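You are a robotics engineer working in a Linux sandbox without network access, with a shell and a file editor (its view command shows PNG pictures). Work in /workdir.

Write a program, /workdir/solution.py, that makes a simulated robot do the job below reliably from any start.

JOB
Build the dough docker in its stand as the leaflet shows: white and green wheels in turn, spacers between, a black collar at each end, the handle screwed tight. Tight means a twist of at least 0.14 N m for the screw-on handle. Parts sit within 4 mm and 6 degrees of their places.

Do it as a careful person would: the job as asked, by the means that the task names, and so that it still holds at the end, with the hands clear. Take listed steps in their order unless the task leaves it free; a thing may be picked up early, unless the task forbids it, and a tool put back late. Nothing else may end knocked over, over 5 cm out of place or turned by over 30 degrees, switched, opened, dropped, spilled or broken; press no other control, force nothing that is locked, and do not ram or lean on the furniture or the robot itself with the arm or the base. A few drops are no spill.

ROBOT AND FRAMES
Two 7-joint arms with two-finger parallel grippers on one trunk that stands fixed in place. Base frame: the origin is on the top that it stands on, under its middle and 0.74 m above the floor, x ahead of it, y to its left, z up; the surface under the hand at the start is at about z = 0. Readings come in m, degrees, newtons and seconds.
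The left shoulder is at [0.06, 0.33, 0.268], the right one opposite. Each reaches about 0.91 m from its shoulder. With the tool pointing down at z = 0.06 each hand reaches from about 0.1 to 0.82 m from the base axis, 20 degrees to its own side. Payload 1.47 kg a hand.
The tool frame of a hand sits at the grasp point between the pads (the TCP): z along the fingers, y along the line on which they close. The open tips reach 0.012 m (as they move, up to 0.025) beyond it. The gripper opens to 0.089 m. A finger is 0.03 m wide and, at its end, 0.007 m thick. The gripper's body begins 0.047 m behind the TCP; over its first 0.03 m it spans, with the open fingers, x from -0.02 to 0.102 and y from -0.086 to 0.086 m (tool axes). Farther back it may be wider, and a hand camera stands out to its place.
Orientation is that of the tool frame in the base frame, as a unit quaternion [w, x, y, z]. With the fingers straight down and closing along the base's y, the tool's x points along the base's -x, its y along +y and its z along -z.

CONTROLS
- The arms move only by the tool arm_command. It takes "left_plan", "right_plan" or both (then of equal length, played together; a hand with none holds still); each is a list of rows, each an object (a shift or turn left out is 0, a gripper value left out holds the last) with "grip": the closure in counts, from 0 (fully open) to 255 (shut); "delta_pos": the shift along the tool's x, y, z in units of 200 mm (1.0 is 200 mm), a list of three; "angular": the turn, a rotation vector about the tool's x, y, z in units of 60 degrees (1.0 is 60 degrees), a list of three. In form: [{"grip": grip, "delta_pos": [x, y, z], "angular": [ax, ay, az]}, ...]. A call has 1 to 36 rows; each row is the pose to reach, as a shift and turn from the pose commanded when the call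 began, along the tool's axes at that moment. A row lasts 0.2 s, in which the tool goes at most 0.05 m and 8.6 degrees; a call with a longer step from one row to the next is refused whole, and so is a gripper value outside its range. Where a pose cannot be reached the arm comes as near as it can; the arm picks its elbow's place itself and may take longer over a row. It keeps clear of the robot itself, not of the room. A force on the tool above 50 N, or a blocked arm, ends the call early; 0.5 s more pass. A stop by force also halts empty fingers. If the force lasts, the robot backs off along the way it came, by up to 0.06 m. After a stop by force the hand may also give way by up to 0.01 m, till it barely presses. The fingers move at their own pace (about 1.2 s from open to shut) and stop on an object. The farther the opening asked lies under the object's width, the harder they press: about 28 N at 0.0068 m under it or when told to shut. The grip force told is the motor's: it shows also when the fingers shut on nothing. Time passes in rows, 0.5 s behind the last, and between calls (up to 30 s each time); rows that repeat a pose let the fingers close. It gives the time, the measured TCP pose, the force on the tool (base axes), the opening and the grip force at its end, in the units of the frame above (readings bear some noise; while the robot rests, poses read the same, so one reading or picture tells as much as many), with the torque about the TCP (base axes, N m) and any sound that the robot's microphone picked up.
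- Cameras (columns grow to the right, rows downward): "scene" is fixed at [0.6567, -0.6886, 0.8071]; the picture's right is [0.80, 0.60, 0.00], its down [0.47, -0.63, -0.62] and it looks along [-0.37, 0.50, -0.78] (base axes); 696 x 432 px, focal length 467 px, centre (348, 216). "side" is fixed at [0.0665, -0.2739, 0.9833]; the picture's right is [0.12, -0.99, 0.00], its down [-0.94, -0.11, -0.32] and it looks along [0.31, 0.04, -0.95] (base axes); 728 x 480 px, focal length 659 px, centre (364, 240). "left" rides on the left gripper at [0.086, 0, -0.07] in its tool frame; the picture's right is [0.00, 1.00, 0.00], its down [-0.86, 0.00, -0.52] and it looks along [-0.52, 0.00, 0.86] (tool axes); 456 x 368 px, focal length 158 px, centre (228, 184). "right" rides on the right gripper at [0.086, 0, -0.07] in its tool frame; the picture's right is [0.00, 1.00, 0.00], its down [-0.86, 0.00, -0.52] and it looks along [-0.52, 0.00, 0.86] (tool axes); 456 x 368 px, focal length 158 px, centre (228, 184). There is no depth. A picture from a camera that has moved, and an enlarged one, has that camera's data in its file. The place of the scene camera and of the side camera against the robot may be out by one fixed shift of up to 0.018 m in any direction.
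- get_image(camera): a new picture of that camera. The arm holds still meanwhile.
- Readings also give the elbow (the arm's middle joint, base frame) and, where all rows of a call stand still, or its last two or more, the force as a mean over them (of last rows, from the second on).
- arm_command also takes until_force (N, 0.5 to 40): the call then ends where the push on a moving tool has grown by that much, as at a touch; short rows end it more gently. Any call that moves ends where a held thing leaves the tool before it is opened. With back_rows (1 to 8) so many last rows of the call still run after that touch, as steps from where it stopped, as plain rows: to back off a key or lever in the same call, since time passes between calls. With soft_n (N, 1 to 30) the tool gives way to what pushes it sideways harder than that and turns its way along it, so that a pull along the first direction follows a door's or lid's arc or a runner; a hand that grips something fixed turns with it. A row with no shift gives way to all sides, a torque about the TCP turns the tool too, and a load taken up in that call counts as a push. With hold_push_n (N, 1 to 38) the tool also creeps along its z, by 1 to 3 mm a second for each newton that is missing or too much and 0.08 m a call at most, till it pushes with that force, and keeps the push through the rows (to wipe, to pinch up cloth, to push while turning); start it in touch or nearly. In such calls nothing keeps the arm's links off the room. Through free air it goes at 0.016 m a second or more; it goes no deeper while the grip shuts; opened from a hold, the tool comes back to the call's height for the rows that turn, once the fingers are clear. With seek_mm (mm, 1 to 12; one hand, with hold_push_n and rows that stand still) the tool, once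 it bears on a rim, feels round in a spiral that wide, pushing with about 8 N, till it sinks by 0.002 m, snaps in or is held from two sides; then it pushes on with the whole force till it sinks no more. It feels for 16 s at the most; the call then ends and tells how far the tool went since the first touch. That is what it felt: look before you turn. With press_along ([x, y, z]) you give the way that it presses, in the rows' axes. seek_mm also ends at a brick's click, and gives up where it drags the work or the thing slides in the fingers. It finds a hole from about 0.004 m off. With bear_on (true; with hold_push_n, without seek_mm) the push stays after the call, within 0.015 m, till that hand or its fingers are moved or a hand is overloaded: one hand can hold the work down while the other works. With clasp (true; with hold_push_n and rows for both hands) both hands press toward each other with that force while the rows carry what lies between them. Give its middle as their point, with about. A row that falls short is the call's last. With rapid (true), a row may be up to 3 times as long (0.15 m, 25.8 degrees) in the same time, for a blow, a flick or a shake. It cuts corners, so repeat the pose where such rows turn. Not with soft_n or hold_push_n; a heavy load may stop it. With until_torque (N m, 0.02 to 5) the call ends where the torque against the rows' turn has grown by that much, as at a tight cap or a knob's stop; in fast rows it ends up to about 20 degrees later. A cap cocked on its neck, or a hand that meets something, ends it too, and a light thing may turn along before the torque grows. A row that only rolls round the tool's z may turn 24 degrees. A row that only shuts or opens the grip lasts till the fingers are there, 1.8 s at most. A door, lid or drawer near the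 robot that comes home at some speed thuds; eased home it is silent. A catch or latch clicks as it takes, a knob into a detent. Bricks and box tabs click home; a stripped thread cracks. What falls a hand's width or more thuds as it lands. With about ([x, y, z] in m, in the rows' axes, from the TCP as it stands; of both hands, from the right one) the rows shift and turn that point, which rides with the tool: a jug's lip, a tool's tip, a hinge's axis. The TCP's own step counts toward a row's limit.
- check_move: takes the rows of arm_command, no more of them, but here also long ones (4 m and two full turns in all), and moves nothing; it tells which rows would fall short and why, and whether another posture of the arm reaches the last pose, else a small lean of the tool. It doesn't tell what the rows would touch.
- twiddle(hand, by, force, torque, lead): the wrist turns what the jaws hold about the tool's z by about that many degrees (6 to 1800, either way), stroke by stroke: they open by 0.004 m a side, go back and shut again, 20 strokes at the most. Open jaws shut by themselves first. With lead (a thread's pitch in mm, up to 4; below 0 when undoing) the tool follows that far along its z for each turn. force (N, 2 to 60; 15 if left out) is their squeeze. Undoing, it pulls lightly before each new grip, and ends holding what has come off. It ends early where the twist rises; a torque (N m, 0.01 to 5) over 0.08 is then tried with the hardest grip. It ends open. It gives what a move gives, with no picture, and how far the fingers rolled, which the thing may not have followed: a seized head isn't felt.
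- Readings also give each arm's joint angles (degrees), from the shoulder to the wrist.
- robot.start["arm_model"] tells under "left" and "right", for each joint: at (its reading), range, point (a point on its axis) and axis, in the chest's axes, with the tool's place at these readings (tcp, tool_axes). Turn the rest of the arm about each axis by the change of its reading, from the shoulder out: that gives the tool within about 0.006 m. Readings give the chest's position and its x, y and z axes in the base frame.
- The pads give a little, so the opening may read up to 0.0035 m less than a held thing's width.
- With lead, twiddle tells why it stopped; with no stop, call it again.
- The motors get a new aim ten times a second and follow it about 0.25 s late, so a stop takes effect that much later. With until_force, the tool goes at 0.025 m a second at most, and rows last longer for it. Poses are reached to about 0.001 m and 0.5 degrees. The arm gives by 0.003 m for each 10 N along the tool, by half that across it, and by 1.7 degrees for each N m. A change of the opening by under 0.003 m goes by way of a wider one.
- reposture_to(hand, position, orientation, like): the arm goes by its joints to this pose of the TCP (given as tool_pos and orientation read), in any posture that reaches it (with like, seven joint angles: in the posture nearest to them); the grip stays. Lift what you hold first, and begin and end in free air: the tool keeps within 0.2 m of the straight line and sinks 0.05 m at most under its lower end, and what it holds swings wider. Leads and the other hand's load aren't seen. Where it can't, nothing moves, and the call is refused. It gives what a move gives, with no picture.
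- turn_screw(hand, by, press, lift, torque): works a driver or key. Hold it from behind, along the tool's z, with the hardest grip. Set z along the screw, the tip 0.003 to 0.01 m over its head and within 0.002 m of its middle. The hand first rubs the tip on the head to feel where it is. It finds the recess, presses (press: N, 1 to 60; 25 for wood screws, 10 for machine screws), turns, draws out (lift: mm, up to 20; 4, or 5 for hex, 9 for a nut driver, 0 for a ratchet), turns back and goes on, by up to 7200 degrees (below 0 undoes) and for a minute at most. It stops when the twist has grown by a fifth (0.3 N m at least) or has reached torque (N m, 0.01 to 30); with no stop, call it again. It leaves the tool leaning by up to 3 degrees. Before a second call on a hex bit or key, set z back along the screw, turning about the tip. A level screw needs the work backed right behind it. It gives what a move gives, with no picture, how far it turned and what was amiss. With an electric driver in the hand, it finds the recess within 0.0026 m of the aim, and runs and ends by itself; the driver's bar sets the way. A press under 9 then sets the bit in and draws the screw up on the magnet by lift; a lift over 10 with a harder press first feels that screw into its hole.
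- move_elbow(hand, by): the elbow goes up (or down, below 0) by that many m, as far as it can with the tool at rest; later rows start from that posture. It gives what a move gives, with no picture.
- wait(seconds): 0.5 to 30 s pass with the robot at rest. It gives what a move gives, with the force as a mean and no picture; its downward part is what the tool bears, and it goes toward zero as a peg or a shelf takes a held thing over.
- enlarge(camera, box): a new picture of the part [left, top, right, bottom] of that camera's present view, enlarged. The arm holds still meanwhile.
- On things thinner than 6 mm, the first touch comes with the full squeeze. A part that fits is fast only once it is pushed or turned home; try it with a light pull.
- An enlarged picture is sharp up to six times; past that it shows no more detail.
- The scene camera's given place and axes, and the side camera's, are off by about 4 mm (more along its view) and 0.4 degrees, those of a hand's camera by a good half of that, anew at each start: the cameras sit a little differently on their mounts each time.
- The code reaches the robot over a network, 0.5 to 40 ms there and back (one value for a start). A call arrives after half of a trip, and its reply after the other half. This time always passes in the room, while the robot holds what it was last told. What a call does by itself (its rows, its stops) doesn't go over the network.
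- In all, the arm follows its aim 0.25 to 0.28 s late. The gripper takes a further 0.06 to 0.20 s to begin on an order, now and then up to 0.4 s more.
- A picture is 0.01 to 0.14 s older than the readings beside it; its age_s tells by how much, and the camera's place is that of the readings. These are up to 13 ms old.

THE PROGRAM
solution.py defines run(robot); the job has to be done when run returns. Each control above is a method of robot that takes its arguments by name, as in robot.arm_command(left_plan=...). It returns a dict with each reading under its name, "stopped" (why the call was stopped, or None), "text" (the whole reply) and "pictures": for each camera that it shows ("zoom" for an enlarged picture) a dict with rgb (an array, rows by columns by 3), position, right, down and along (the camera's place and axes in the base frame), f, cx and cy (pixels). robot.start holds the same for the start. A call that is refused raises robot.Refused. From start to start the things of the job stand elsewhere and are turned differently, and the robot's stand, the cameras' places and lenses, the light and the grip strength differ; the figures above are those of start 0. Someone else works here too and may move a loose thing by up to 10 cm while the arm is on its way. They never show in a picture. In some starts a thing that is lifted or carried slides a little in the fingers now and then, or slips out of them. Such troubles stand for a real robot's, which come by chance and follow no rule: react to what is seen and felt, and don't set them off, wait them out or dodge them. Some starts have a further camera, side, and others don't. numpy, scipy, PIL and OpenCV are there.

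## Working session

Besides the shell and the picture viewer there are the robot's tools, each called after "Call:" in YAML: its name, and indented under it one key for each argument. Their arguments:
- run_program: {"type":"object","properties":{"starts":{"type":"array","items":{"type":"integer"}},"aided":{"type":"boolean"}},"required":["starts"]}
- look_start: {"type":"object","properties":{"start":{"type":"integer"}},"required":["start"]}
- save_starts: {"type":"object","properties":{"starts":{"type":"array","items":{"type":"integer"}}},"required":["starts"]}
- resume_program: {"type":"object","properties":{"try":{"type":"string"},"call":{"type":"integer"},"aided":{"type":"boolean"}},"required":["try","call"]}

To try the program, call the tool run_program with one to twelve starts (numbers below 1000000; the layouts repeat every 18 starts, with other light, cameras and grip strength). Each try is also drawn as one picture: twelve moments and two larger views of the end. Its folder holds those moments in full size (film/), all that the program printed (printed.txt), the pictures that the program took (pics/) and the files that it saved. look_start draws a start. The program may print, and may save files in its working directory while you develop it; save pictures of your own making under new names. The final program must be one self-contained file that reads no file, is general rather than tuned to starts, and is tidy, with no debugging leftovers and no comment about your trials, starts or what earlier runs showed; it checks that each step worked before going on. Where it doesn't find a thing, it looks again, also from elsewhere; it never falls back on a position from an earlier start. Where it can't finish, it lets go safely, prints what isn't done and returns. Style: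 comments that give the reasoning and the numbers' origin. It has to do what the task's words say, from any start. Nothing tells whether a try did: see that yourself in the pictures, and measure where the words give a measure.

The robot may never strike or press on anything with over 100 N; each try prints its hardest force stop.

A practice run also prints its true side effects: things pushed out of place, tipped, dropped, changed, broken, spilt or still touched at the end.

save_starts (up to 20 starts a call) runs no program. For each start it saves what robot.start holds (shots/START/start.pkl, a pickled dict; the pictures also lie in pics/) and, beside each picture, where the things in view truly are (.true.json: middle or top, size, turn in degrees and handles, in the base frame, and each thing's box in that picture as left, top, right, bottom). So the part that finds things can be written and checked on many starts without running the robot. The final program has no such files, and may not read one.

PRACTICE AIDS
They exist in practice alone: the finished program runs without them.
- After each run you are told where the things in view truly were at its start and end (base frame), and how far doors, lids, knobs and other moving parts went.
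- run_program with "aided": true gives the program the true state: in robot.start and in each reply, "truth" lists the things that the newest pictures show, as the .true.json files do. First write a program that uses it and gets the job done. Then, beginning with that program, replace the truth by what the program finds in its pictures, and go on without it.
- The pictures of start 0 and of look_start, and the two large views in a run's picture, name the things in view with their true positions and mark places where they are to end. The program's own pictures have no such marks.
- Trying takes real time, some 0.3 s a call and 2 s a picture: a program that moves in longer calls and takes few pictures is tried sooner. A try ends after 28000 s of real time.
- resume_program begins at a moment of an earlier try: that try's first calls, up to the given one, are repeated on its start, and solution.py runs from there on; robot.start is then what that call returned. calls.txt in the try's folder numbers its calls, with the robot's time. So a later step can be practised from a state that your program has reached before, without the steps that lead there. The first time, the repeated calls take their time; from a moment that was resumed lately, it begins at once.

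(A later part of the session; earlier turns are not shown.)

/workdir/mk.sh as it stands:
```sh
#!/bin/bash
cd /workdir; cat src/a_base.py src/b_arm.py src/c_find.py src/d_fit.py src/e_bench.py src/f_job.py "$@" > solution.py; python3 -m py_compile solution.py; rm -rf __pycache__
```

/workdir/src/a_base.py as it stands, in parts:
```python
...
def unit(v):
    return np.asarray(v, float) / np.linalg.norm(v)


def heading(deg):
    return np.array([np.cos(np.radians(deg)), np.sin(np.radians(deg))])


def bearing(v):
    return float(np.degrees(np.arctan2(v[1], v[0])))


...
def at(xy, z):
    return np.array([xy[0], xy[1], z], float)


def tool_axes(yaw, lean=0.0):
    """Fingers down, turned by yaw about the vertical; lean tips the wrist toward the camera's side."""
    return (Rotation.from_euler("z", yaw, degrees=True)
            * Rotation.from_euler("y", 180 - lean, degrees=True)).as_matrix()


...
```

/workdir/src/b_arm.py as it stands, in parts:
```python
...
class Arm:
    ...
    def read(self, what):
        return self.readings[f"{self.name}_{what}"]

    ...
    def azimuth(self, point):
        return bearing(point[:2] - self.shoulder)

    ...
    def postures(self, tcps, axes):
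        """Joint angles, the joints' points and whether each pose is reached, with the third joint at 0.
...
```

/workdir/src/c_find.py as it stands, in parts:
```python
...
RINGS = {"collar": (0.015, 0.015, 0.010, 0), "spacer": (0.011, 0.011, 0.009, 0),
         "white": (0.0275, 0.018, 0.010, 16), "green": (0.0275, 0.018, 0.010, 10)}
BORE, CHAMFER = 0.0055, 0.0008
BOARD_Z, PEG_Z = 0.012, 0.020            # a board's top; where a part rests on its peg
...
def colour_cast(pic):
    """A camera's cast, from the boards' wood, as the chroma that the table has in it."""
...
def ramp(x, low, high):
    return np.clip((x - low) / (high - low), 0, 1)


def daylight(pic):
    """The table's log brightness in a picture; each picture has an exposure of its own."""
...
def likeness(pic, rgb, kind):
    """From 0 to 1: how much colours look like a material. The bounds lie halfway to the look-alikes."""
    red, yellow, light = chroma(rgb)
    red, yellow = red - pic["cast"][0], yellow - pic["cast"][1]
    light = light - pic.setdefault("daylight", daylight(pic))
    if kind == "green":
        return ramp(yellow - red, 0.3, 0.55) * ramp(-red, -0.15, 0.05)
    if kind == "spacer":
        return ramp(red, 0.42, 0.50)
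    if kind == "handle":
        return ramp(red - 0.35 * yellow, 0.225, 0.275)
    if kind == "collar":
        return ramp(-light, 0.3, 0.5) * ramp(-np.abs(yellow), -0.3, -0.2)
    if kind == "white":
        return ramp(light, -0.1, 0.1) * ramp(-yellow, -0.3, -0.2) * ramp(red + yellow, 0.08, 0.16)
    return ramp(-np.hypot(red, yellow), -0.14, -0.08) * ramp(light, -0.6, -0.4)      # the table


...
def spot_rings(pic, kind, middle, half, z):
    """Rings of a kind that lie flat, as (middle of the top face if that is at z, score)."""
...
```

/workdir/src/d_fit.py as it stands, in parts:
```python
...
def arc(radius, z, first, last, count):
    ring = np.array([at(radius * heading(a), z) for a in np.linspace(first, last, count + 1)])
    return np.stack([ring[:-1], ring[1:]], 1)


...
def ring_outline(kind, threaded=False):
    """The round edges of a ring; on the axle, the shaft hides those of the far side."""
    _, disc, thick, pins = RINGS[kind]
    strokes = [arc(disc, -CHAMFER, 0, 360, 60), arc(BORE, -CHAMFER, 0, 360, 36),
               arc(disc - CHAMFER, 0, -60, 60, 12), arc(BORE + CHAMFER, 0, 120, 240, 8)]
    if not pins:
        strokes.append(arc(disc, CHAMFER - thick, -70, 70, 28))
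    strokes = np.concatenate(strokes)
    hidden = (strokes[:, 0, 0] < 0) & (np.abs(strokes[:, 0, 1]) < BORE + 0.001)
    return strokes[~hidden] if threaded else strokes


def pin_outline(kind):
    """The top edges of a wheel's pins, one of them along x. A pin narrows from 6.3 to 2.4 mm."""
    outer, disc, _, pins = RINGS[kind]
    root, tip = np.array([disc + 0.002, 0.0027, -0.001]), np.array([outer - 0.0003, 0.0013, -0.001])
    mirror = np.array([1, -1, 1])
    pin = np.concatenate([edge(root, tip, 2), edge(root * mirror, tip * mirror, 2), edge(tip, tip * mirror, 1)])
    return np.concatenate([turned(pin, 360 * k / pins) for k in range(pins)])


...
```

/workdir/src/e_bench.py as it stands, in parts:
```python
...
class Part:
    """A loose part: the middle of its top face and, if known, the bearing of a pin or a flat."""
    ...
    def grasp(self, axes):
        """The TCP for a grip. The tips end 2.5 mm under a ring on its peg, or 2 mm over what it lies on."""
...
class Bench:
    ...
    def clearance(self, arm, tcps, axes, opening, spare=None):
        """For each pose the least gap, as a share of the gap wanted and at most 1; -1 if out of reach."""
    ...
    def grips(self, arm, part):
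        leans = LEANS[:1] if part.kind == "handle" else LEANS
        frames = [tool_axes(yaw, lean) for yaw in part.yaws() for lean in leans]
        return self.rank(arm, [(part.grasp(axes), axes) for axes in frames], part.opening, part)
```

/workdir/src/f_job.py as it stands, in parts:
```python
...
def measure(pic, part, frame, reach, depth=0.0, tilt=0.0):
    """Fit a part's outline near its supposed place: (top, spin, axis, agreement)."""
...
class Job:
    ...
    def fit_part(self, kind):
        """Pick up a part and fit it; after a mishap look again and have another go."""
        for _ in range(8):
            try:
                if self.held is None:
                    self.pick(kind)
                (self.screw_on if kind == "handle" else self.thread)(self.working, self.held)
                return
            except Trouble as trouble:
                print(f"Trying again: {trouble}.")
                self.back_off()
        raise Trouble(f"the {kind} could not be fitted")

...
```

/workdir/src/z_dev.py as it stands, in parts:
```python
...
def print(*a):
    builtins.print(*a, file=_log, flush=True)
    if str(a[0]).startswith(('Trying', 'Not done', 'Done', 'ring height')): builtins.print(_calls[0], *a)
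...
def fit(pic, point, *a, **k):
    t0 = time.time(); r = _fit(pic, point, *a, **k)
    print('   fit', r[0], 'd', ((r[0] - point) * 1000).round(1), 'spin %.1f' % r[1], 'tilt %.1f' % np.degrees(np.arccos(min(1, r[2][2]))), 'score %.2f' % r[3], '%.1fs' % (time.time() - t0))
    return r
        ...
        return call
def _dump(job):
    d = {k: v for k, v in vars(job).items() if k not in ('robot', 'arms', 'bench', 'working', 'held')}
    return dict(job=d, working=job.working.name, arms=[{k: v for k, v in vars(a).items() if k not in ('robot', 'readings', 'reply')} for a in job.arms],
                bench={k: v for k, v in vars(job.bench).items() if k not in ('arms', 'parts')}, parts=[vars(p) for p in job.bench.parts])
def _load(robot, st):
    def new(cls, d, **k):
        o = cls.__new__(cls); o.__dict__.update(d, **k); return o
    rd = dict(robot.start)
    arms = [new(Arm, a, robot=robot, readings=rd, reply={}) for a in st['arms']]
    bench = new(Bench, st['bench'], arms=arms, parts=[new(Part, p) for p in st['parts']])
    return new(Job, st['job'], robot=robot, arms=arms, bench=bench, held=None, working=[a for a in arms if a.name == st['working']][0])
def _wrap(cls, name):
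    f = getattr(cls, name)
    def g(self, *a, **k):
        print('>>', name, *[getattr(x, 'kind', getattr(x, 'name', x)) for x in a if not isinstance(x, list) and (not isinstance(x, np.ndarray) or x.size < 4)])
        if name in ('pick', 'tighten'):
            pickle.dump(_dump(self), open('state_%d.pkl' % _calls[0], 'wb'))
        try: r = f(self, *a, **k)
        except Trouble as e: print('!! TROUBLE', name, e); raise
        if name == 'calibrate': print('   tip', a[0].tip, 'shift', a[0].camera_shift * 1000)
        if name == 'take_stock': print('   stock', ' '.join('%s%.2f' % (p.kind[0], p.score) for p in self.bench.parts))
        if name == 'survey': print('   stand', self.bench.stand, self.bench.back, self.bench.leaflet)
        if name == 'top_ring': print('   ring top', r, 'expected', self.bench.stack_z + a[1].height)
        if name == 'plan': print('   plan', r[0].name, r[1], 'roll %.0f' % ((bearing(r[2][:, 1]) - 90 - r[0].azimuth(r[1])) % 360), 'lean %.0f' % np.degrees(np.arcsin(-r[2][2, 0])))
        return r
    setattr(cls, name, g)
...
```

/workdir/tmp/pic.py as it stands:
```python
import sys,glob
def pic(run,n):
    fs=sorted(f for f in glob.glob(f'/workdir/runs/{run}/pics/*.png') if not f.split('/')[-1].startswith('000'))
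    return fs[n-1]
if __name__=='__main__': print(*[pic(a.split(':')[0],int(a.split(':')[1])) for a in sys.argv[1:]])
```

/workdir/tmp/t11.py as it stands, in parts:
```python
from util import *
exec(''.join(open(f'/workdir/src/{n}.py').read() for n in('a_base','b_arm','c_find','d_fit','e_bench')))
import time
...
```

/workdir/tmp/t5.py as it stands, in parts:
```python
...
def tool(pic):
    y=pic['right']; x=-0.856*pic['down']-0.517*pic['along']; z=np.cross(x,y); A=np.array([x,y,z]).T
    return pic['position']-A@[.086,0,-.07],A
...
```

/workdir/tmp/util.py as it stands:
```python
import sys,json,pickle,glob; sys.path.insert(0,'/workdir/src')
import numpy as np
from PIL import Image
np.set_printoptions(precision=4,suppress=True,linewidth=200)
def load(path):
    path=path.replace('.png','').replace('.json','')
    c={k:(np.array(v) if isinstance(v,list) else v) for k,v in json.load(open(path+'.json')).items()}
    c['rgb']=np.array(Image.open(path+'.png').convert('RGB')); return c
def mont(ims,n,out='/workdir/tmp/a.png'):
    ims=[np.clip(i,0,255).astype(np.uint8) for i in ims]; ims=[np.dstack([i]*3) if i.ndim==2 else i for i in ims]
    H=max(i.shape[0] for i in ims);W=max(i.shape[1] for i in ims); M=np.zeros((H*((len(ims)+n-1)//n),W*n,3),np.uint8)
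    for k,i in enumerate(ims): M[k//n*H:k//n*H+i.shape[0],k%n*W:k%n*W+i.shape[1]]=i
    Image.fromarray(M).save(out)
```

View /workdir/tmp/a.png

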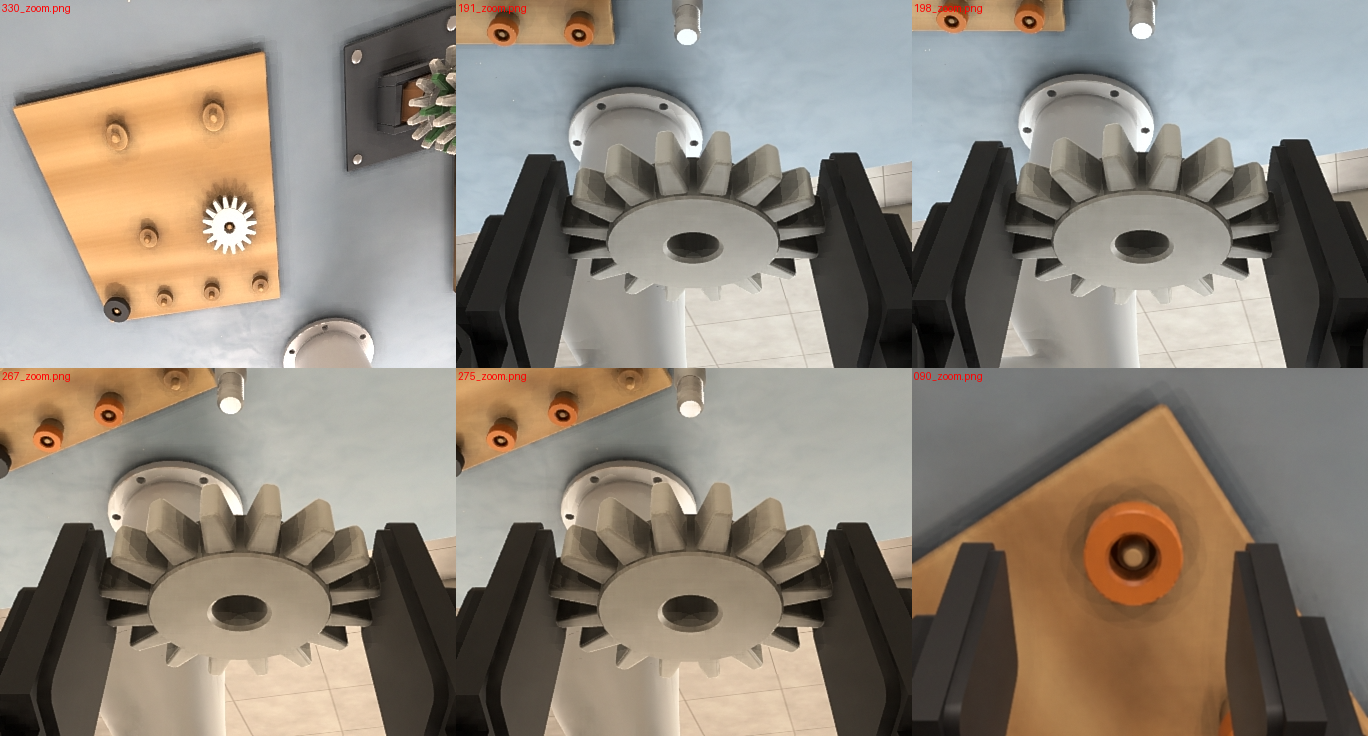

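View /workdir/tmp/b.png

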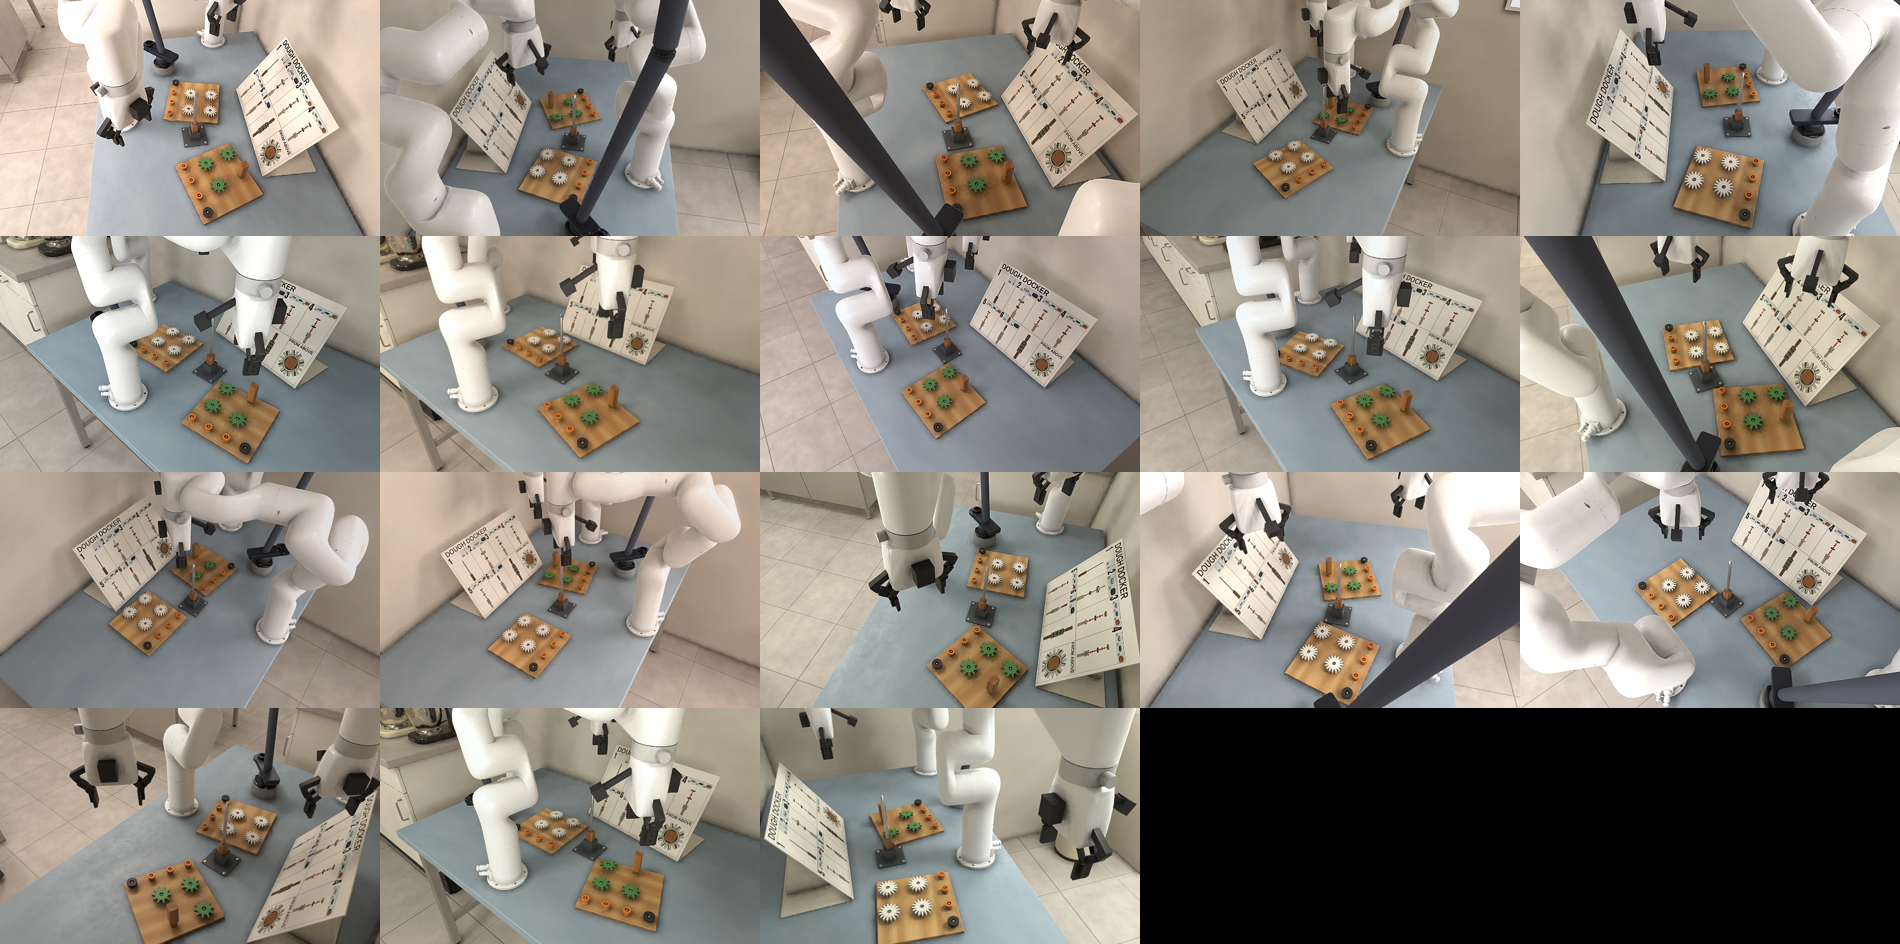

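```bash
cd /workdir/tmp; cat > dev.py <<'EOF'
from util import *
import os
exec(''.join(open(f'/workdir/src/{n}.py').read() for n in('a_base','b_arm','c_find','d_fit','e_bench','f_job')))
_z=open('/workdir/src/z_dev.py').read(); exec(_z[_z.index('def _dump'):_z.index('def _wrap')])
class R:
    def __init__(s,k): s.start=pickle.load(open(f'/workdir/shots/{k%18}/start.pkl','rb'))
def state(run,call):
    fs=sorted(glob.glob(f'/workdir/runs/{run}/state_*.pkl'),key=lambda f:int(f.split('_')[-1][:-4]))
    f=[f for f in fs if int(f.split('_')[-1][:-4])<=call][-1]
    return _load(R(int(run.split('start')[1])),pickle.load(open(f,'rb')))
EOF
cat > t21.py <<'EOF'
from dev import *
for run,call,xy in (('017_start103',70,(.163,-.232)),('017_start103',300,(.163,-.232)),('017_start105',245,(.107,-.195)),('017_start105',245,(.153,-.228))):
    job=state(run,call); b=job.bench; arm=job.arms[0]
    part=min(b.parts,key=lambda p:np.linalg.norm(p.top[:2]-xy))
    print(run,part.kind,part.top,b.stack_z,[(round(m,2),round((bearing(a[:,1])-90-arm.azimuth(t))%360),round(np.degrees(np.arcsin(-a[2,0])))) for m,t,a in b.grips(arm,part)[:4]])
    for lean in (-20,-30,-40):
      for roll in (0,30,60,90,150,180):
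        ax=tool_axes(arm.azimuth(part.top)+roll,lean); t=part.grasp(ax)
        ang,j,ok=arm.postures([t,at(t,.32)],[ax,ax])
        if ok.any(): print('  ',lean,roll,ok,b.clearance(arm,[t,at(t,.32)],[ax,ax],part.opening,part).round(2),ang[0].round(),ang[1].round())
    if call==300: break
print(arm.limits)
for r,z in ((.2,.52),(.2,.6),(.17,.6),(.15,.62),(.17,.65),(.2,.65)):
    ang,j,ok=arm.postures([at(arm.shoulder+r*heading(0),z)],[tool_axes(90)])
    print(r,z,ok,ang.round(),'elbow',(j[0,3]-at(arm.shoulder,0)).round(2),'wrist',(j[0,4]-at(arm.shoulder,0)).round(2))
EOF
python3 t21.py; python3 - <<'EOF'
import pickle,numpy as np
for k in range(18):
    s=pickle.load(open(f'/workdir/shots/{k}/start.pkl','rb'))
    print(k,[ (round(np.degrees(np.arctan2(s[n+'_tool_pos'][1]-y,s[n+'_tool_pos'][0]-.06))),round(np.hypot(s[n+'_tool_pos'][1]-y,s[n+'_tool_pos'][0]-.06),2),round(s[n+'_tool_pos'][2],2)) for n,y in (('left',.33),('right',-.33))], np.round(s['pictures']['side']['position'],2) if 'side' in s['pictures'] else '')
EOF
```

```text
017_start103 spacer [ 0.165 -0.23   0.029] 0.09999999999999999 []
   -20 60 [False  True] [-1.  1.] [ 62. -34.   0. 180. -17.  50. 151.] [ 68. -54.   0. 142. -12. 108. 142.]
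   -20 90 [False  True] [-1.  1.] [ 70. -48.   0. 187. -23.  52. 132.] [ 78. -62.   0. 146. -17. 107. 121.]
   -20 150 [False  True] [-1.  1.] [  77. -110.    0.  211.  -13.   84.   57.] [ 82. -85.   0. 154. -19. 103.  63.]
   -20 180 [False  True] [-1.  1.] [  44. -110.    0.  217.   -0.   77.    0.] [ 44. -92.   0. 157.  -0.  95.   0.]
   -30 60 [False  True] [-1.  1.] [ 69. -20.   0. 172. -20.  55. 161.] [ 74. -46.   0. 139. -15. 112. 148.]
   -30 90 [False  True] [-1.  1.] [ 80. -32.   0. 181. -30.  54. 149.] [ 90. -56.   0. 145. -22. 112. 131.]
   -30 150 [False  True] [-1.  1.] [ 147. -110.    0.  203.  -15.   78.  102.] [128. -87.   0. 154. -32. 121.  99.]
   -30 180 [False  True] [-1.  1.] [  44. -110.    0.  225.   -0.   64.    0.] [  44. -106.    0.  162.   -0.   94.    0.]
   -40 60 [False  True] [-1.  1.] [ 74.  -7.   0. 164. -21.  61. 167.] [ 79. -37.   0. 137. -18. 117. 152.]
   -40 90 [False  True] [-1.  1.] [ 89. -17.   0. 174. -32.  58. 161.] [ 98. -49.   0. 144. -25. 117. 139.]
   -40 150 [False  True] [-1.   -0.01] [ 147. -110.    0.  209.  -28.  111.  123.] [158. -82.   0. 155. -33. 137. 126.]
017_start103 spacer [ 0.163 -0.232  0.029] 0.19500000000000003 []
   -20 60 [False  True] [-1.  1.] [ 63. -35.   0. 181. -17.  51. 152.] [ 68. -54.   0. 142. -12. 108. 142.]
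   -20 90 [False  True] [-1.  1.] [ 71. -50.   0. 188. -22.  53. 132.] [ 79. -63.   0. 146. -17. 108. 121.]
   -20 150 [False  True] [-1.  1.] [  78. -110.    0.  211.  -13.   84.   58.] [ 84. -85.   0. 154. -19. 104.  65.]
   -20 180 [False  True] [-1.  1.] [  44. -110.    0.  217.   -0.   77.    0.] [ 44. -93.   0. 157.  -0.  96.   0.]
   -30 60 [False  True] [-1.  1.] [ 69. -21.   0. 173. -20.  55. 161.] [ 75. -46.   0. 139. -15. 113. 148.]
   -30 90 [False  True] [-1.  1.] [ 81. -33.   0. 181. -29.  55. 149.] [ 90. -57.   0. 145. -22. 113. 132.]
   -30 150 [False  True] [-1.  1.] [ 142. -118.    0.  211.  -28.  128.  107.] [131. -87.   0. 154. -32. 123. 102.]
   -30 180 [False  True] [-1.  1.] [  44. -110.    0.  225.   -0.   64.    0.] [  44. -106.    0.  161.   -0.   95.    0.]
   -40 60 [False  True] [-1.  1.] [ 74.  -8.   0. 165. -21.  61. 167.] [ 79. -38.   0. 137. -17. 117. 153.]
   -40 90 [False  True] [-1.  1.] [ 89. -18.   0. 174. -32.  59. 161.] [ 98. -49.   0. 144. -25. 117. 140.]
   -40 150 [False  True] [-1.   -0.04] [ 149. -110.    0.  209.  -28.  116.  125.] [160. -82.   0. 154. -32. 138. 128.]
[[-175.  175.]
 [-116.  118.]
 [-175.  175.]
 [  -3.  181.]
 [-175.  175.]
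 [ -95.  178.]
 [-175.  175.]]
0.2 0.52 [ True] [[  0. -38.   0.  98.  -0. 119.  90.]] elbow [-0.14 -0.    0.53] wrist [0.12 0.   0.77]
0.2 0.6 [ True] [[  0. -24.   0.  71.  -0. 133.  90.]] elbow [-0.07 -0.    0.56] wrist [0.12 0.   0.85]
0.17 0.6 [ True] [[  0. -29.   0.  74.  -0. 135.  90.]] elbow [-0.09 -0.    0.55] wrist [0.09 0.   0.85]
0.15 0.62 [ True] [[  0. -27.   0.  66.  -0. 140.  90.]] elbow [-0.08 -0.    0.55] wrist [0.07 0.   0.87]
0.17 0.65 [ True] [[  0. -14.   0.  46.  -0. 148.  90.]] elbow [-0.02 -0.    0.56] wrist [0.09 0.   0.9 ]
0.2 0.65 [ True] [[  0.  -9.   0.  41.  -0. 148.  90.]] elbow [0.01 0.   0.57] wrist [0.12 0.   0.9 ]
0 [(-56, np.float64(0.46), 0.38), (-27, np.float64(0.29), 0.3)] [ 0.07 -0.27  0.98]
1 [(-55, np.float64(0.45), 0.41), (-25, np.float64(0.35), 0.3)] [ 0.22 -0.36  1.02]
2 [(12, np.float64(0.39), 0.31), (35, np.float64(0.53), 0.31)] [0.2  0.22 1.04]
3 [(10, np.float64(0.31), 0.32), (54, np.float64(0.44), 0.38)] [0.55 0.31 1.03]
4 [(-42, np.float64(0.54), 0.33), (-7, np.float64(0.31), 0.37)] [-0.04  0.08  1.03]
5 [(-57, np.float64(0.47), 0.4), (-32, np.float64(0.36), 0.33)] [ 0.08 -0.04  0.99]
6 [(-38, np.float64(0.55), 0.33), (-27, np.float64(0.41), 0.35)] [0.17 0.01 1.05]
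7 [(-48, np.float64(0.49), 0.32), (-11, np.float64(0.28), 0.4)] [ 0.34 -0.41  1.47]
8 [(-55, np.float64(0.45), 0.37), (-27, np.float64(0.39), 0.35)] [ 0.53 -0.2   1.03]
9 [(-16, np.float64(0.35), 0.3), (34, np.float64(0.38), 0.34)] [-0.16  0.17  1.28]
10 [(-16, np.float64(0.35), 0.37), (39, np.float64(0.42), 0.31)] [0.08 0.2  0.98]
11 [(-9, np.float64(0.31), 0.36), (38, np.float64(0.41), 0.33)] [-0.    0.18  0.98]
12 [(-54, np.float64(0.44), 0.4), (-21, np.float64(0.4), 0.36)] [ 0.21 -0.39  1.02]
13 [(-47, np.float64(0.48), 0.36), (-31, np.float64(0.37), 0.31)] [ 0.36 -0.59  0.99]
14 [(-7, np.float64(0.3), 0.32), (40, np.float64(0.52), 0.37)] [0.13 0.   1.38]
15 [(-41, np.float64(0.54), 0.3), (-25, np.float64(0.39), 0.32)] [ 0.41 -1.07  0.51]
16 [(-50, np.float64(0.51), 0.32), (-33, np.float64(0.38), 0.31)] [ 0.42 -0.34  1.02]
17 [(89, np.float64(0.4), 0.35), (41, np.float64(0.53), 0.3)] [ 0.04 -0.25  0.86]
```

```bash
cd /workdir/tmp; cat > an.py <<'EOF'
import sys,re,glob,numpy as np
def nums(s): return [float(x) for x in re.findall(r'-?\d+\.?\d*(?:e-?\d+)?',s)]
for f in sorted(glob.glob(f'/workdir/runs/{sys.argv[1]}_*/log.txt')):
    L=open(f).read().split('\n'); big=[]; thud=0; tops=[]; low=[]; moved=[]; tight=''; F=0
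    for i,l in enumerate(L):
        if l.startswith('>> carry_to_axle'):
            for m in L[i+1:i+9]:
                if m.startswith('   fit'):
                    d=nums(m.split(' d ')[1].split(']')[0]); t=float(m.split('tilt ')[1].split()[0])
                    if np.linalg.norm(d)>3.5 or t>4: big.append(f'{l.split()[-1]}{d} t{t}')
                    break
        if 'heard' in l: thud+=1
        if l.startswith('   ring top'): v=nums(l); tops.append(round((v[0]-v[1])*1000,1))
        if l.startswith('>> tighten'): tight=' '.join(m.split(' T ')[1].split()[0] for m in L[-9:-3] if ' T ' in m)
        if ' F [' in l: F=max(F,np.linalg.norm(nums(l.split(' F [')[1].split(']')[0])))
    print(f.split('/')[-2],'thud',thud,'tops',(min(tops),max(tops)) if tops else '','Fmax %.0f'%F,'T',tight,big)
EOF
python3 an.py 017; grep -h heard ../runs/017*/log.txt | sed 's/.*heard/heard/' | sort | uniq -c
```

```text
017_start101 thud 0 tops (-1.6, 0.8) Fmax 2 T  ['white[-1.9, 1.8, -2.5] t2.8', 'white[-1.8, 2.7, -2.5] t2.0', 'white[-2.3, 1.2, -2.7] t3.2']
017_start102 thud 1 tops (-1.0, 0.6) Fmax 2 T  ['white[-1.9, -1.3, -2.7] t3.6', 'white[-2.4, -1.4, -2.7] t3.2', 'white[-2.7, -1.5, -2.7] t2.8']
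017_start103 thud 0 tops (-2.0, 2.3) Fmax 2 T  ['white[-2.7, -3.2, 0.0] t4.0', 'green[-1.4, -0.4, 7.1] t2.0']
017_start104 thud 0 tops (-1.8, -0.2) Fmax 2 T  ['white[-0.8, -0.4, 5.4] t1.2', 'white[-2.6, 1.4, -2.9] t2.8']
017_start105 thud 1 tops (-1.0, 1.6) Fmax 2 T  ['white[-1.6, -2.6, -2.6] t3.2']
017_start106 thud 1 tops (-1.8, 1.3) Fmax 3 T 0.0 0.2 0.27 0.25 0.24 0.35 []
017_start107 thud 1 tops (-1.4, 1.2) Fmax 2 T 0.01 0.21 0.23 0.22 0.23 0.39 ['white[-2.4, -0.1, -2.7] t2.0', 'green[-3.5, -0.0, -1.2] t1.2', 'white[-3.5, -0.0, -2.5] t2.0', 'white[-3.5, 0.1, -2.4] t3.2']
017_start108 thud 1 tops (-1.7, 0.2) Fmax 2 T 0.03 0.19 0.22 0.29 0.25 0.41 ['white[-1.8, -2.0, -2.8] t3.2', 'green[-1.5, -0.5, 6.0] t2.0']
017_start109 thud 1 tops (-2.1, 0.7) Fmax 4 T 0.19 0.26 0.26 0.23 0.33 0.62 ['white[-3.3, 0.4, -2.7] t2.0', 'white[-3.5, 2.1, -1.5] t2.0']
017_start110 thud 1 tops (-1.2, 1.2) Fmax 3 T 0.18 0.24 0.24 0.26 0.23 0.59 ['green[-8.0, 3.6, 2.0] t10.0', 'white[0.3, 0.3, 4.5] t1.2', 'handle[-0.2, 1.7, -4.2] t0.0']
017_start111 thud 0 tops (-1.6, -0.2) Fmax 3 T 0.18 0.25 0.25 0.25 0.3 0.68 []
017_start112 thud 0 tops  Fmax 1 T  []
      7 heard: thud']
```

```bash
cd /workdir/tmp; cat > inhand.py <<'EOF'
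from dev import *
from t5 import tool, draw
import re
def nums(s): return [float(x) for x in re.findall(r'-?\d+\.?\d*(?:e-?\d+)?',s)]
def cases(run):
    out=[]
    for f in sorted(glob.glob(f'/workdir/runs/{run}_*/log.txt')):
        L=open(f).read().split('\n'); shift={}; fs=sorted(g for g in glob.glob(f.replace('log.txt','pics/*.png')) if '/000_' not in g); last=None
        for i,l in enumerate(L):
            if l.startswith('>> calibrate'): who=l.split()[-1]
            if l.startswith('   tip '): shift[who]=np.array(nums(l.split('shift')[1]))/1000
            if l.startswith('>> carry_to_axle') and 'enlarge' in L[i+2] and not L[i-2].startswith(('>> back',)) and 'back_off' not in L[i-3]:
                p=load(fs[int(L[i+2].split('#')[1])-1]); T,A=tool(p); p['position']=p['position']+A@shift[l.split()[2]]
                v=nums(L[i+3]); kind=l.split()[-1]
                # where the TCP was at the grasp
                j=max(k for k in range(i) if re.match(r'\d+ arm_comma',L[k]) and nums(L[k].split('[')[1])[2]<0.056) if kind!='handle' else None
                prior=np.array(v[:3])-np.array(v[3:6])/1000
                if j: prior[2]=T[2]+(0.02+RINGS[kind][2])-nums(L[j].split('[')[1])[2]
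                out.append((f.split('/')[-2],kind,p,prior,T,A))
    return out
EOF
cat > t22.py <<'EOF'
from inhand import *
C=[c for c in cases('017') if c[1] in('white','green')][:60:2]
def variants(kind):
    disc=.018
    V={'outer':arc(disc,-CHAMFER,0,360,60),'inner':arc(disc-CHAMFER,0,0,360,60),'bore':arc(BORE,-CHAMFER,0,360,36),'borech':arc(BORE+CHAMFER,0,0,360,36)}
    return V
res={}
for run,kind,p,prior,T,A in C:
    yaw=bearing(A[:,1])-90; F=Rotation.from_euler('z',yaw,degrees=True).as_matrix(); ray=unit(prior-p['position']); row=[]
    for n,O in variants(kind).items():
        if n.startswith('bore'): continue
        r=fit(p,prior,O,reach=.003,depth=.006,tilt=0,frame=F); row.append('%s %.1f(%.2f)'%(n,(r[0]-prior)@ray*1000,r[3]))
    r=fit(p,prior,variants(kind)['bore'],pin_outline(kind),11.25*(kind=='white'),reach=.003,depth=.006,turn=4,frame=F); row.append('pins+bore %.1f(%.2f)'%((r[0]-prior)@ray*1000,r[3]))
    r=fit(p,prior,ring_outline(kind),pin_outline(kind),11.25*(kind=='white'),reach=.003,depth=.006,turn=4,frame=F); row.append('all %.1f(%.2f) perp %.1f'%((r[0]-prior)@ray*1000,r[3],(r[0]-prior)@np.cross(ray,A[:,1])*1000))
    print(run[-3:],kind,*row)
EOF
python3 t22.py
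```

```text
101 white outer 3.0(0.47) inner -1.9(0.47) pins+bore 1.8(0.58) all 3.1(0.46) perp 0.3
101 white outer 2.7(0.49) inner -1.9(0.49) pins+bore 2.6(0.59) all 2.7(0.46) perp 0.6
101 white outer 3.3(0.46) inner -1.7(0.46) pins+bore 2.2(0.57) all 3.1(0.45) perp 0.7
101 white outer 2.1(0.48) inner -2.4(0.48) pins+bore 1.3(0.58) all 2.2(0.45) perp 0.7
102 green outer 1.3(0.57) inner -3.5(0.58) pins+bore 0.6(0.54) all -2.0(0.48) perp -1.3
102 green outer 1.8(0.58) inner -3.0(0.58) pins+bore 0.6(0.52) all -0.9(0.46) perp -0.9
102 green outer 0.2(0.45) inner -4.0(0.45) pins+bore -0.7(0.59) all -0.6(0.48) perp 0.0
103 white outer 1.4(0.45) inner -3.2(0.45) pins+bore 1.8(0.53) all 1.3(0.43) perp -0.2
103 white outer 2.5(0.39) inner -2.6(0.39) pins+bore 4.8(0.43) all 2.4(0.40) perp 2.6
103 white outer 2.8(0.48) inner -2.3(0.49) pins+bore 2.5(0.53) all 2.2(0.44) perp 0.1
104 white outer 1.2(0.47) inner -3.4(0.47) pins+bore 1.0(0.54) all 1.2(0.44) perp -0.3
104 white outer 2.9(0.45) inner -2.3(0.45) pins+bore 2.2(0.56) all 2.9(0.45) perp 0.8
104 white outer -4.3(0.12) inner -4.4(0.30) pins+bore 0.5(0.18) all -4.2(0.44) perp 4.9
104 white outer 2.9(0.47) inner -2.1(0.47) pins+bore 2.3(0.56) all 2.4(0.45) perp 0.8
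105 green outer 3.0(0.60) inner -1.6(0.60) pins+bore 1.7(0.53) all -0.7(0.45) perp -0.6
105 green outer 2.4(0.63) inner -2.1(0.63) pins+bore 2.3(0.53) all -0.7(0.45) perp -0.6
106 white outer 2.7(0.43) inner -1.6(0.42) pins+bore 3.5(0.52) all 2.9(0.43) perp -0.1
106 white outer 1.3(0.45) inner -3.2(0.46) pins+bore 1.7(0.48) all 1.2(0.41) perp -1.6
106 white outer 2.3(0.45) inner -2.3(0.45) pins+bore 2.1(0.51) all 2.2(0.42) perp -0.7
106 white outer 2.6(0.46) inner -2.3(0.46) pins+bore 2.7(0.52) all 2.8(0.43) perp -0.2
107 green outer 3.0(0.60) inner -2.1(0.60) pins+bore 0.0(0.51) all -1.3(0.45) perp 0.8
107 green outer 2.3(0.58) inner -2.4(0.58) pins+bore 2.8(0.60) all 3.9(0.45) perp 0.6
107 green outer 2.1(0.59) inner -2.5(0.59) pins+bore 1.1(0.53) all -1.6(0.46) perp 0.5
108 white outer 3.5(0.47) inner -1.7(0.47) pins+bore 3.4(0.52) all 3.4(0.43) perp -0.2
108 white outer 2.7(0.43) inner -1.9(0.43) pins+bore 2.6(0.49) all 2.6(0.41) perp -0.3
108 white outer 3.3(0.45) inner -1.8(0.44) pins+bore 2.6(0.52) all 2.6(0.43) perp -0.3
108 white outer 3.3(0.47) inner -1.8(0.46) pins+bore 3.2(0.52) all 3.2(0.43) perp -0.3
109 green outer 1.3(0.59) inner -3.8(0.59) pins+bore 1.6(0.53) all 2.5(0.45) perp 0.4
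109 green outer 1.6(0.58) inner -3.4(0.57) pins+bore 1.6(0.53) all -1.3(0.48) perp 0.2
109 green outer 2.0(0.58) inner -3.1(0.57) pins+bore 1.7(0.53) all 2.6(0.45) perp 1.0
```

```bash
cd /workdir; python3 - <<'EOF'
p='src/d_fit.py'; s=open(p).read()
a=s.index("    _, disc, thick, pins = RINGS[kind]\n    strokes = [arc(disc"); b=s.index("    strokes = np.concatenate(strokes)\n    hidden")
s=s[:a]+'''    _, disc, thick, pins = RINGS[kind]
    strokes = [arc(BORE, -CHAMFER, 0, 360, 36), arc(BORE + CHAMFER, 0, 120, 240, 8)]
    if pins:                                                     # a wheel's chamfer shows as one line
        strokes += [arc(disc - CHAMFER / 2, -CHAMFER / 2, 0, 360, 60)]
    else:
        strokes += [arc(disc, -CHAMFER, 0, 360, 60), arc(disc - CHAMFER, 0, -60, 60, 12),
                    arc(disc, CHAMFER - thick, -70, 70, 28)]
'''+s[b:]
s=s.replace("np.array([outer - 0.0003, 0.0013, -0.001])","np.array([outer - 0.0008, 0.0013, -0.001])")
open(p,'w').write(s)
p='src/c_find.py'; s=open(p).read()
s=s.replace('''        return ramp(light, -0.1, 0.1) * ramp(-yellow, -0.3, -0.2) * ramp(red + yellow, 0.08, 0.16)
''','''        warm = np.maximum(ramp(red + yellow, 0.08, 0.16), ramp(rgb.min(-1), 225, 240))      # glare has no hue
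        return ramp(light, -0.1, 0.1) * ramp(-yellow, -0.3, -0.2) * warm
''')
open(p,'w').write(s)
EOF
cd tmp; cat > t23.py <<'EOF'
from inhand import *
from pic import pic
p=load(pic('017_start107',60)); p['cast']=colour_cast(load(pic('017_start107',1))); print(p['cast'],colour_cast(p),daylight(p),spot_rings(p,'white',np.array([.274,.419]),.13,.03), p['rgb'][215,225],p['rgb'][300,100])
import collections; D=collections.defaultdict(list)
for run,kind,p,prior,T,A in cases('017')[::2]:
    if kind=='handle': continue
    yaw=bearing(A[:,1])-90; F=Rotation.from_euler('z',yaw,degrees=True).as_matrix(); ray=unit(prior-p['position'])
    top,spin,axis,score=measure(p,Part(kind,prior),F,.008,.012,8)
    d=(top-prior)*1000; D[kind].append((d@ray,d@np.cross(ray,A[:,1]),d@A[:,1],score,np.degrees(np.arcsin(axis[:2]@heading(yaw)))))
for k,v in D.items():
    v=np.array(v); print(k,len(v),'median',np.median(v,0).round(2),'mad',(1.5*np.median(abs(v-np.median(v,0)),0)).round(2),'ray',np.sort(v[:,0]).round(1)[[0,1,-2,-1]],'minscore',v[:,3].min().round(2))
EOF
python3 t23.py
```

```text
[-0.0317 -0.0273] [-0.0565 -0.0296] 5.244388637755631 [(array([0.272, 0.419, 0.03 ]), 0.9974273443222046)] [255 255 252] [161 143 127]
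collar 15 median [ 0.03  0.38 -0.34  0.57 -1.2 ] mad [0.4  0.34 0.75 0.02 0.  ] ray [-1.3 -0.7  0.5  1. ] minscore 0.52
spacer 46 median [-0.08  0.25  0.01  0.55 -1.2 ] mad [0.45 0.48 0.74 0.03 1.2 ] ray [-1.3 -1.3  1.4  1.4] minscore 0.49
white 11 median [ 0.46  0.3   0.15  0.47 -0.8 ] mad [0.85 0.7  0.51 0.01 0.6 ] ray [-2.2 -0.4  1.   1.3] minscore 0.46
green 9 median [-0.51  0.1  -0.62  0.52  0.  ] mad [0.53 0.62 0.55 0.   0.  ] ray [-3.5 -0.8  0.5  0.6] minscore 0.52
```

```bash
cd /workdir/tmp; cat > t24.py <<'EOF'
from inhand import *
import collections; D=collections.defaultdict(list)
for f in sorted(glob.glob('/workdir/runs/017_*/log.txt'))[3:9]:
    L=open(f).read().split('\n'); shift={}; fs=sorted(g for g in glob.glob(f.replace('log.txt','pics/*.png')) if '/000_' not in g)
    for i,l in enumerate(L):
        if l.startswith('>> calibrate'): who=l.split()[-1]
        if l.startswith('   tip '): shift[who]=np.array(nums(l.split('shift')[1]))/1000
        if l.startswith('>> pick'): kind=l.split()[-1]; pics=[]
        if 'enlarge' in l and 'pics' in dir() and pics is not None:
            p=load(fs[int(l.split('#')[1])-1]); T,A=tool(p)
            if l.split()[2] not in shift: continue
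            p['position']=p['position']+A@shift[l.split()[2]]
            if T[2]<0.13 and L[i+1].startswith('   fit'):
                v=nums(L[i+1]); prior=np.array(v[:3])-np.array(v[3:6])/1000; view=(prior-pics[-1])/(prior-pics[-1])[2]
                spin=[float(m.split('spin ')[1].split()[0]) for m in L[:i] if m.startswith('   fit')][-1]
                r=[measure(p,Part(kind,prior+view*(z-PEG_Z),spin=spin),np.eye(3),.004) for z in (PEG_Z+.008,PEG_Z,BOARD_Z,0)]
                D[kind].append([x[3] for x in r]+[np.linalg.norm(r[1][0]-prior)*1000]); pics=None
            else: pics.append(p['position'])
for k,v in D.items():
    v=np.array(v); print(k,len(v),np.median(v,0).round(2),'peg min',v[:,1].min().round(2),'margin min',(v[:,1]-v[:,2:4].max(1)).min().round(2),(v[:,1]-v[:,0]).min().round(2),'shift max',v[:,4].max().round(1))
EOF
python3 t24.py
```

```text
collar 11 [0.29 0.6  0.28 0.22 0.51] peg min 0.53 margin min 0.23 0.18 shift max 2.7
white 23 [0.29 0.55 0.37 0.11 0.58] peg min 0.49 margin min 0.14 0.14 shift max 2.3
spacer 35 [0.37 0.64 0.34 0.27 0.71] peg min 0.56 margin min 0.16 0.07 shift max 2.5
green 17 [0.33 0.62 0.38 0.15 0.62] peg min 0.5 margin min 0.14 0.13 shift max 2.6
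handle 4 [0.39 0.62 0.45 0.43 0.67] peg min 0.59 margin min 0.16 0.21 shift max 1.6
```

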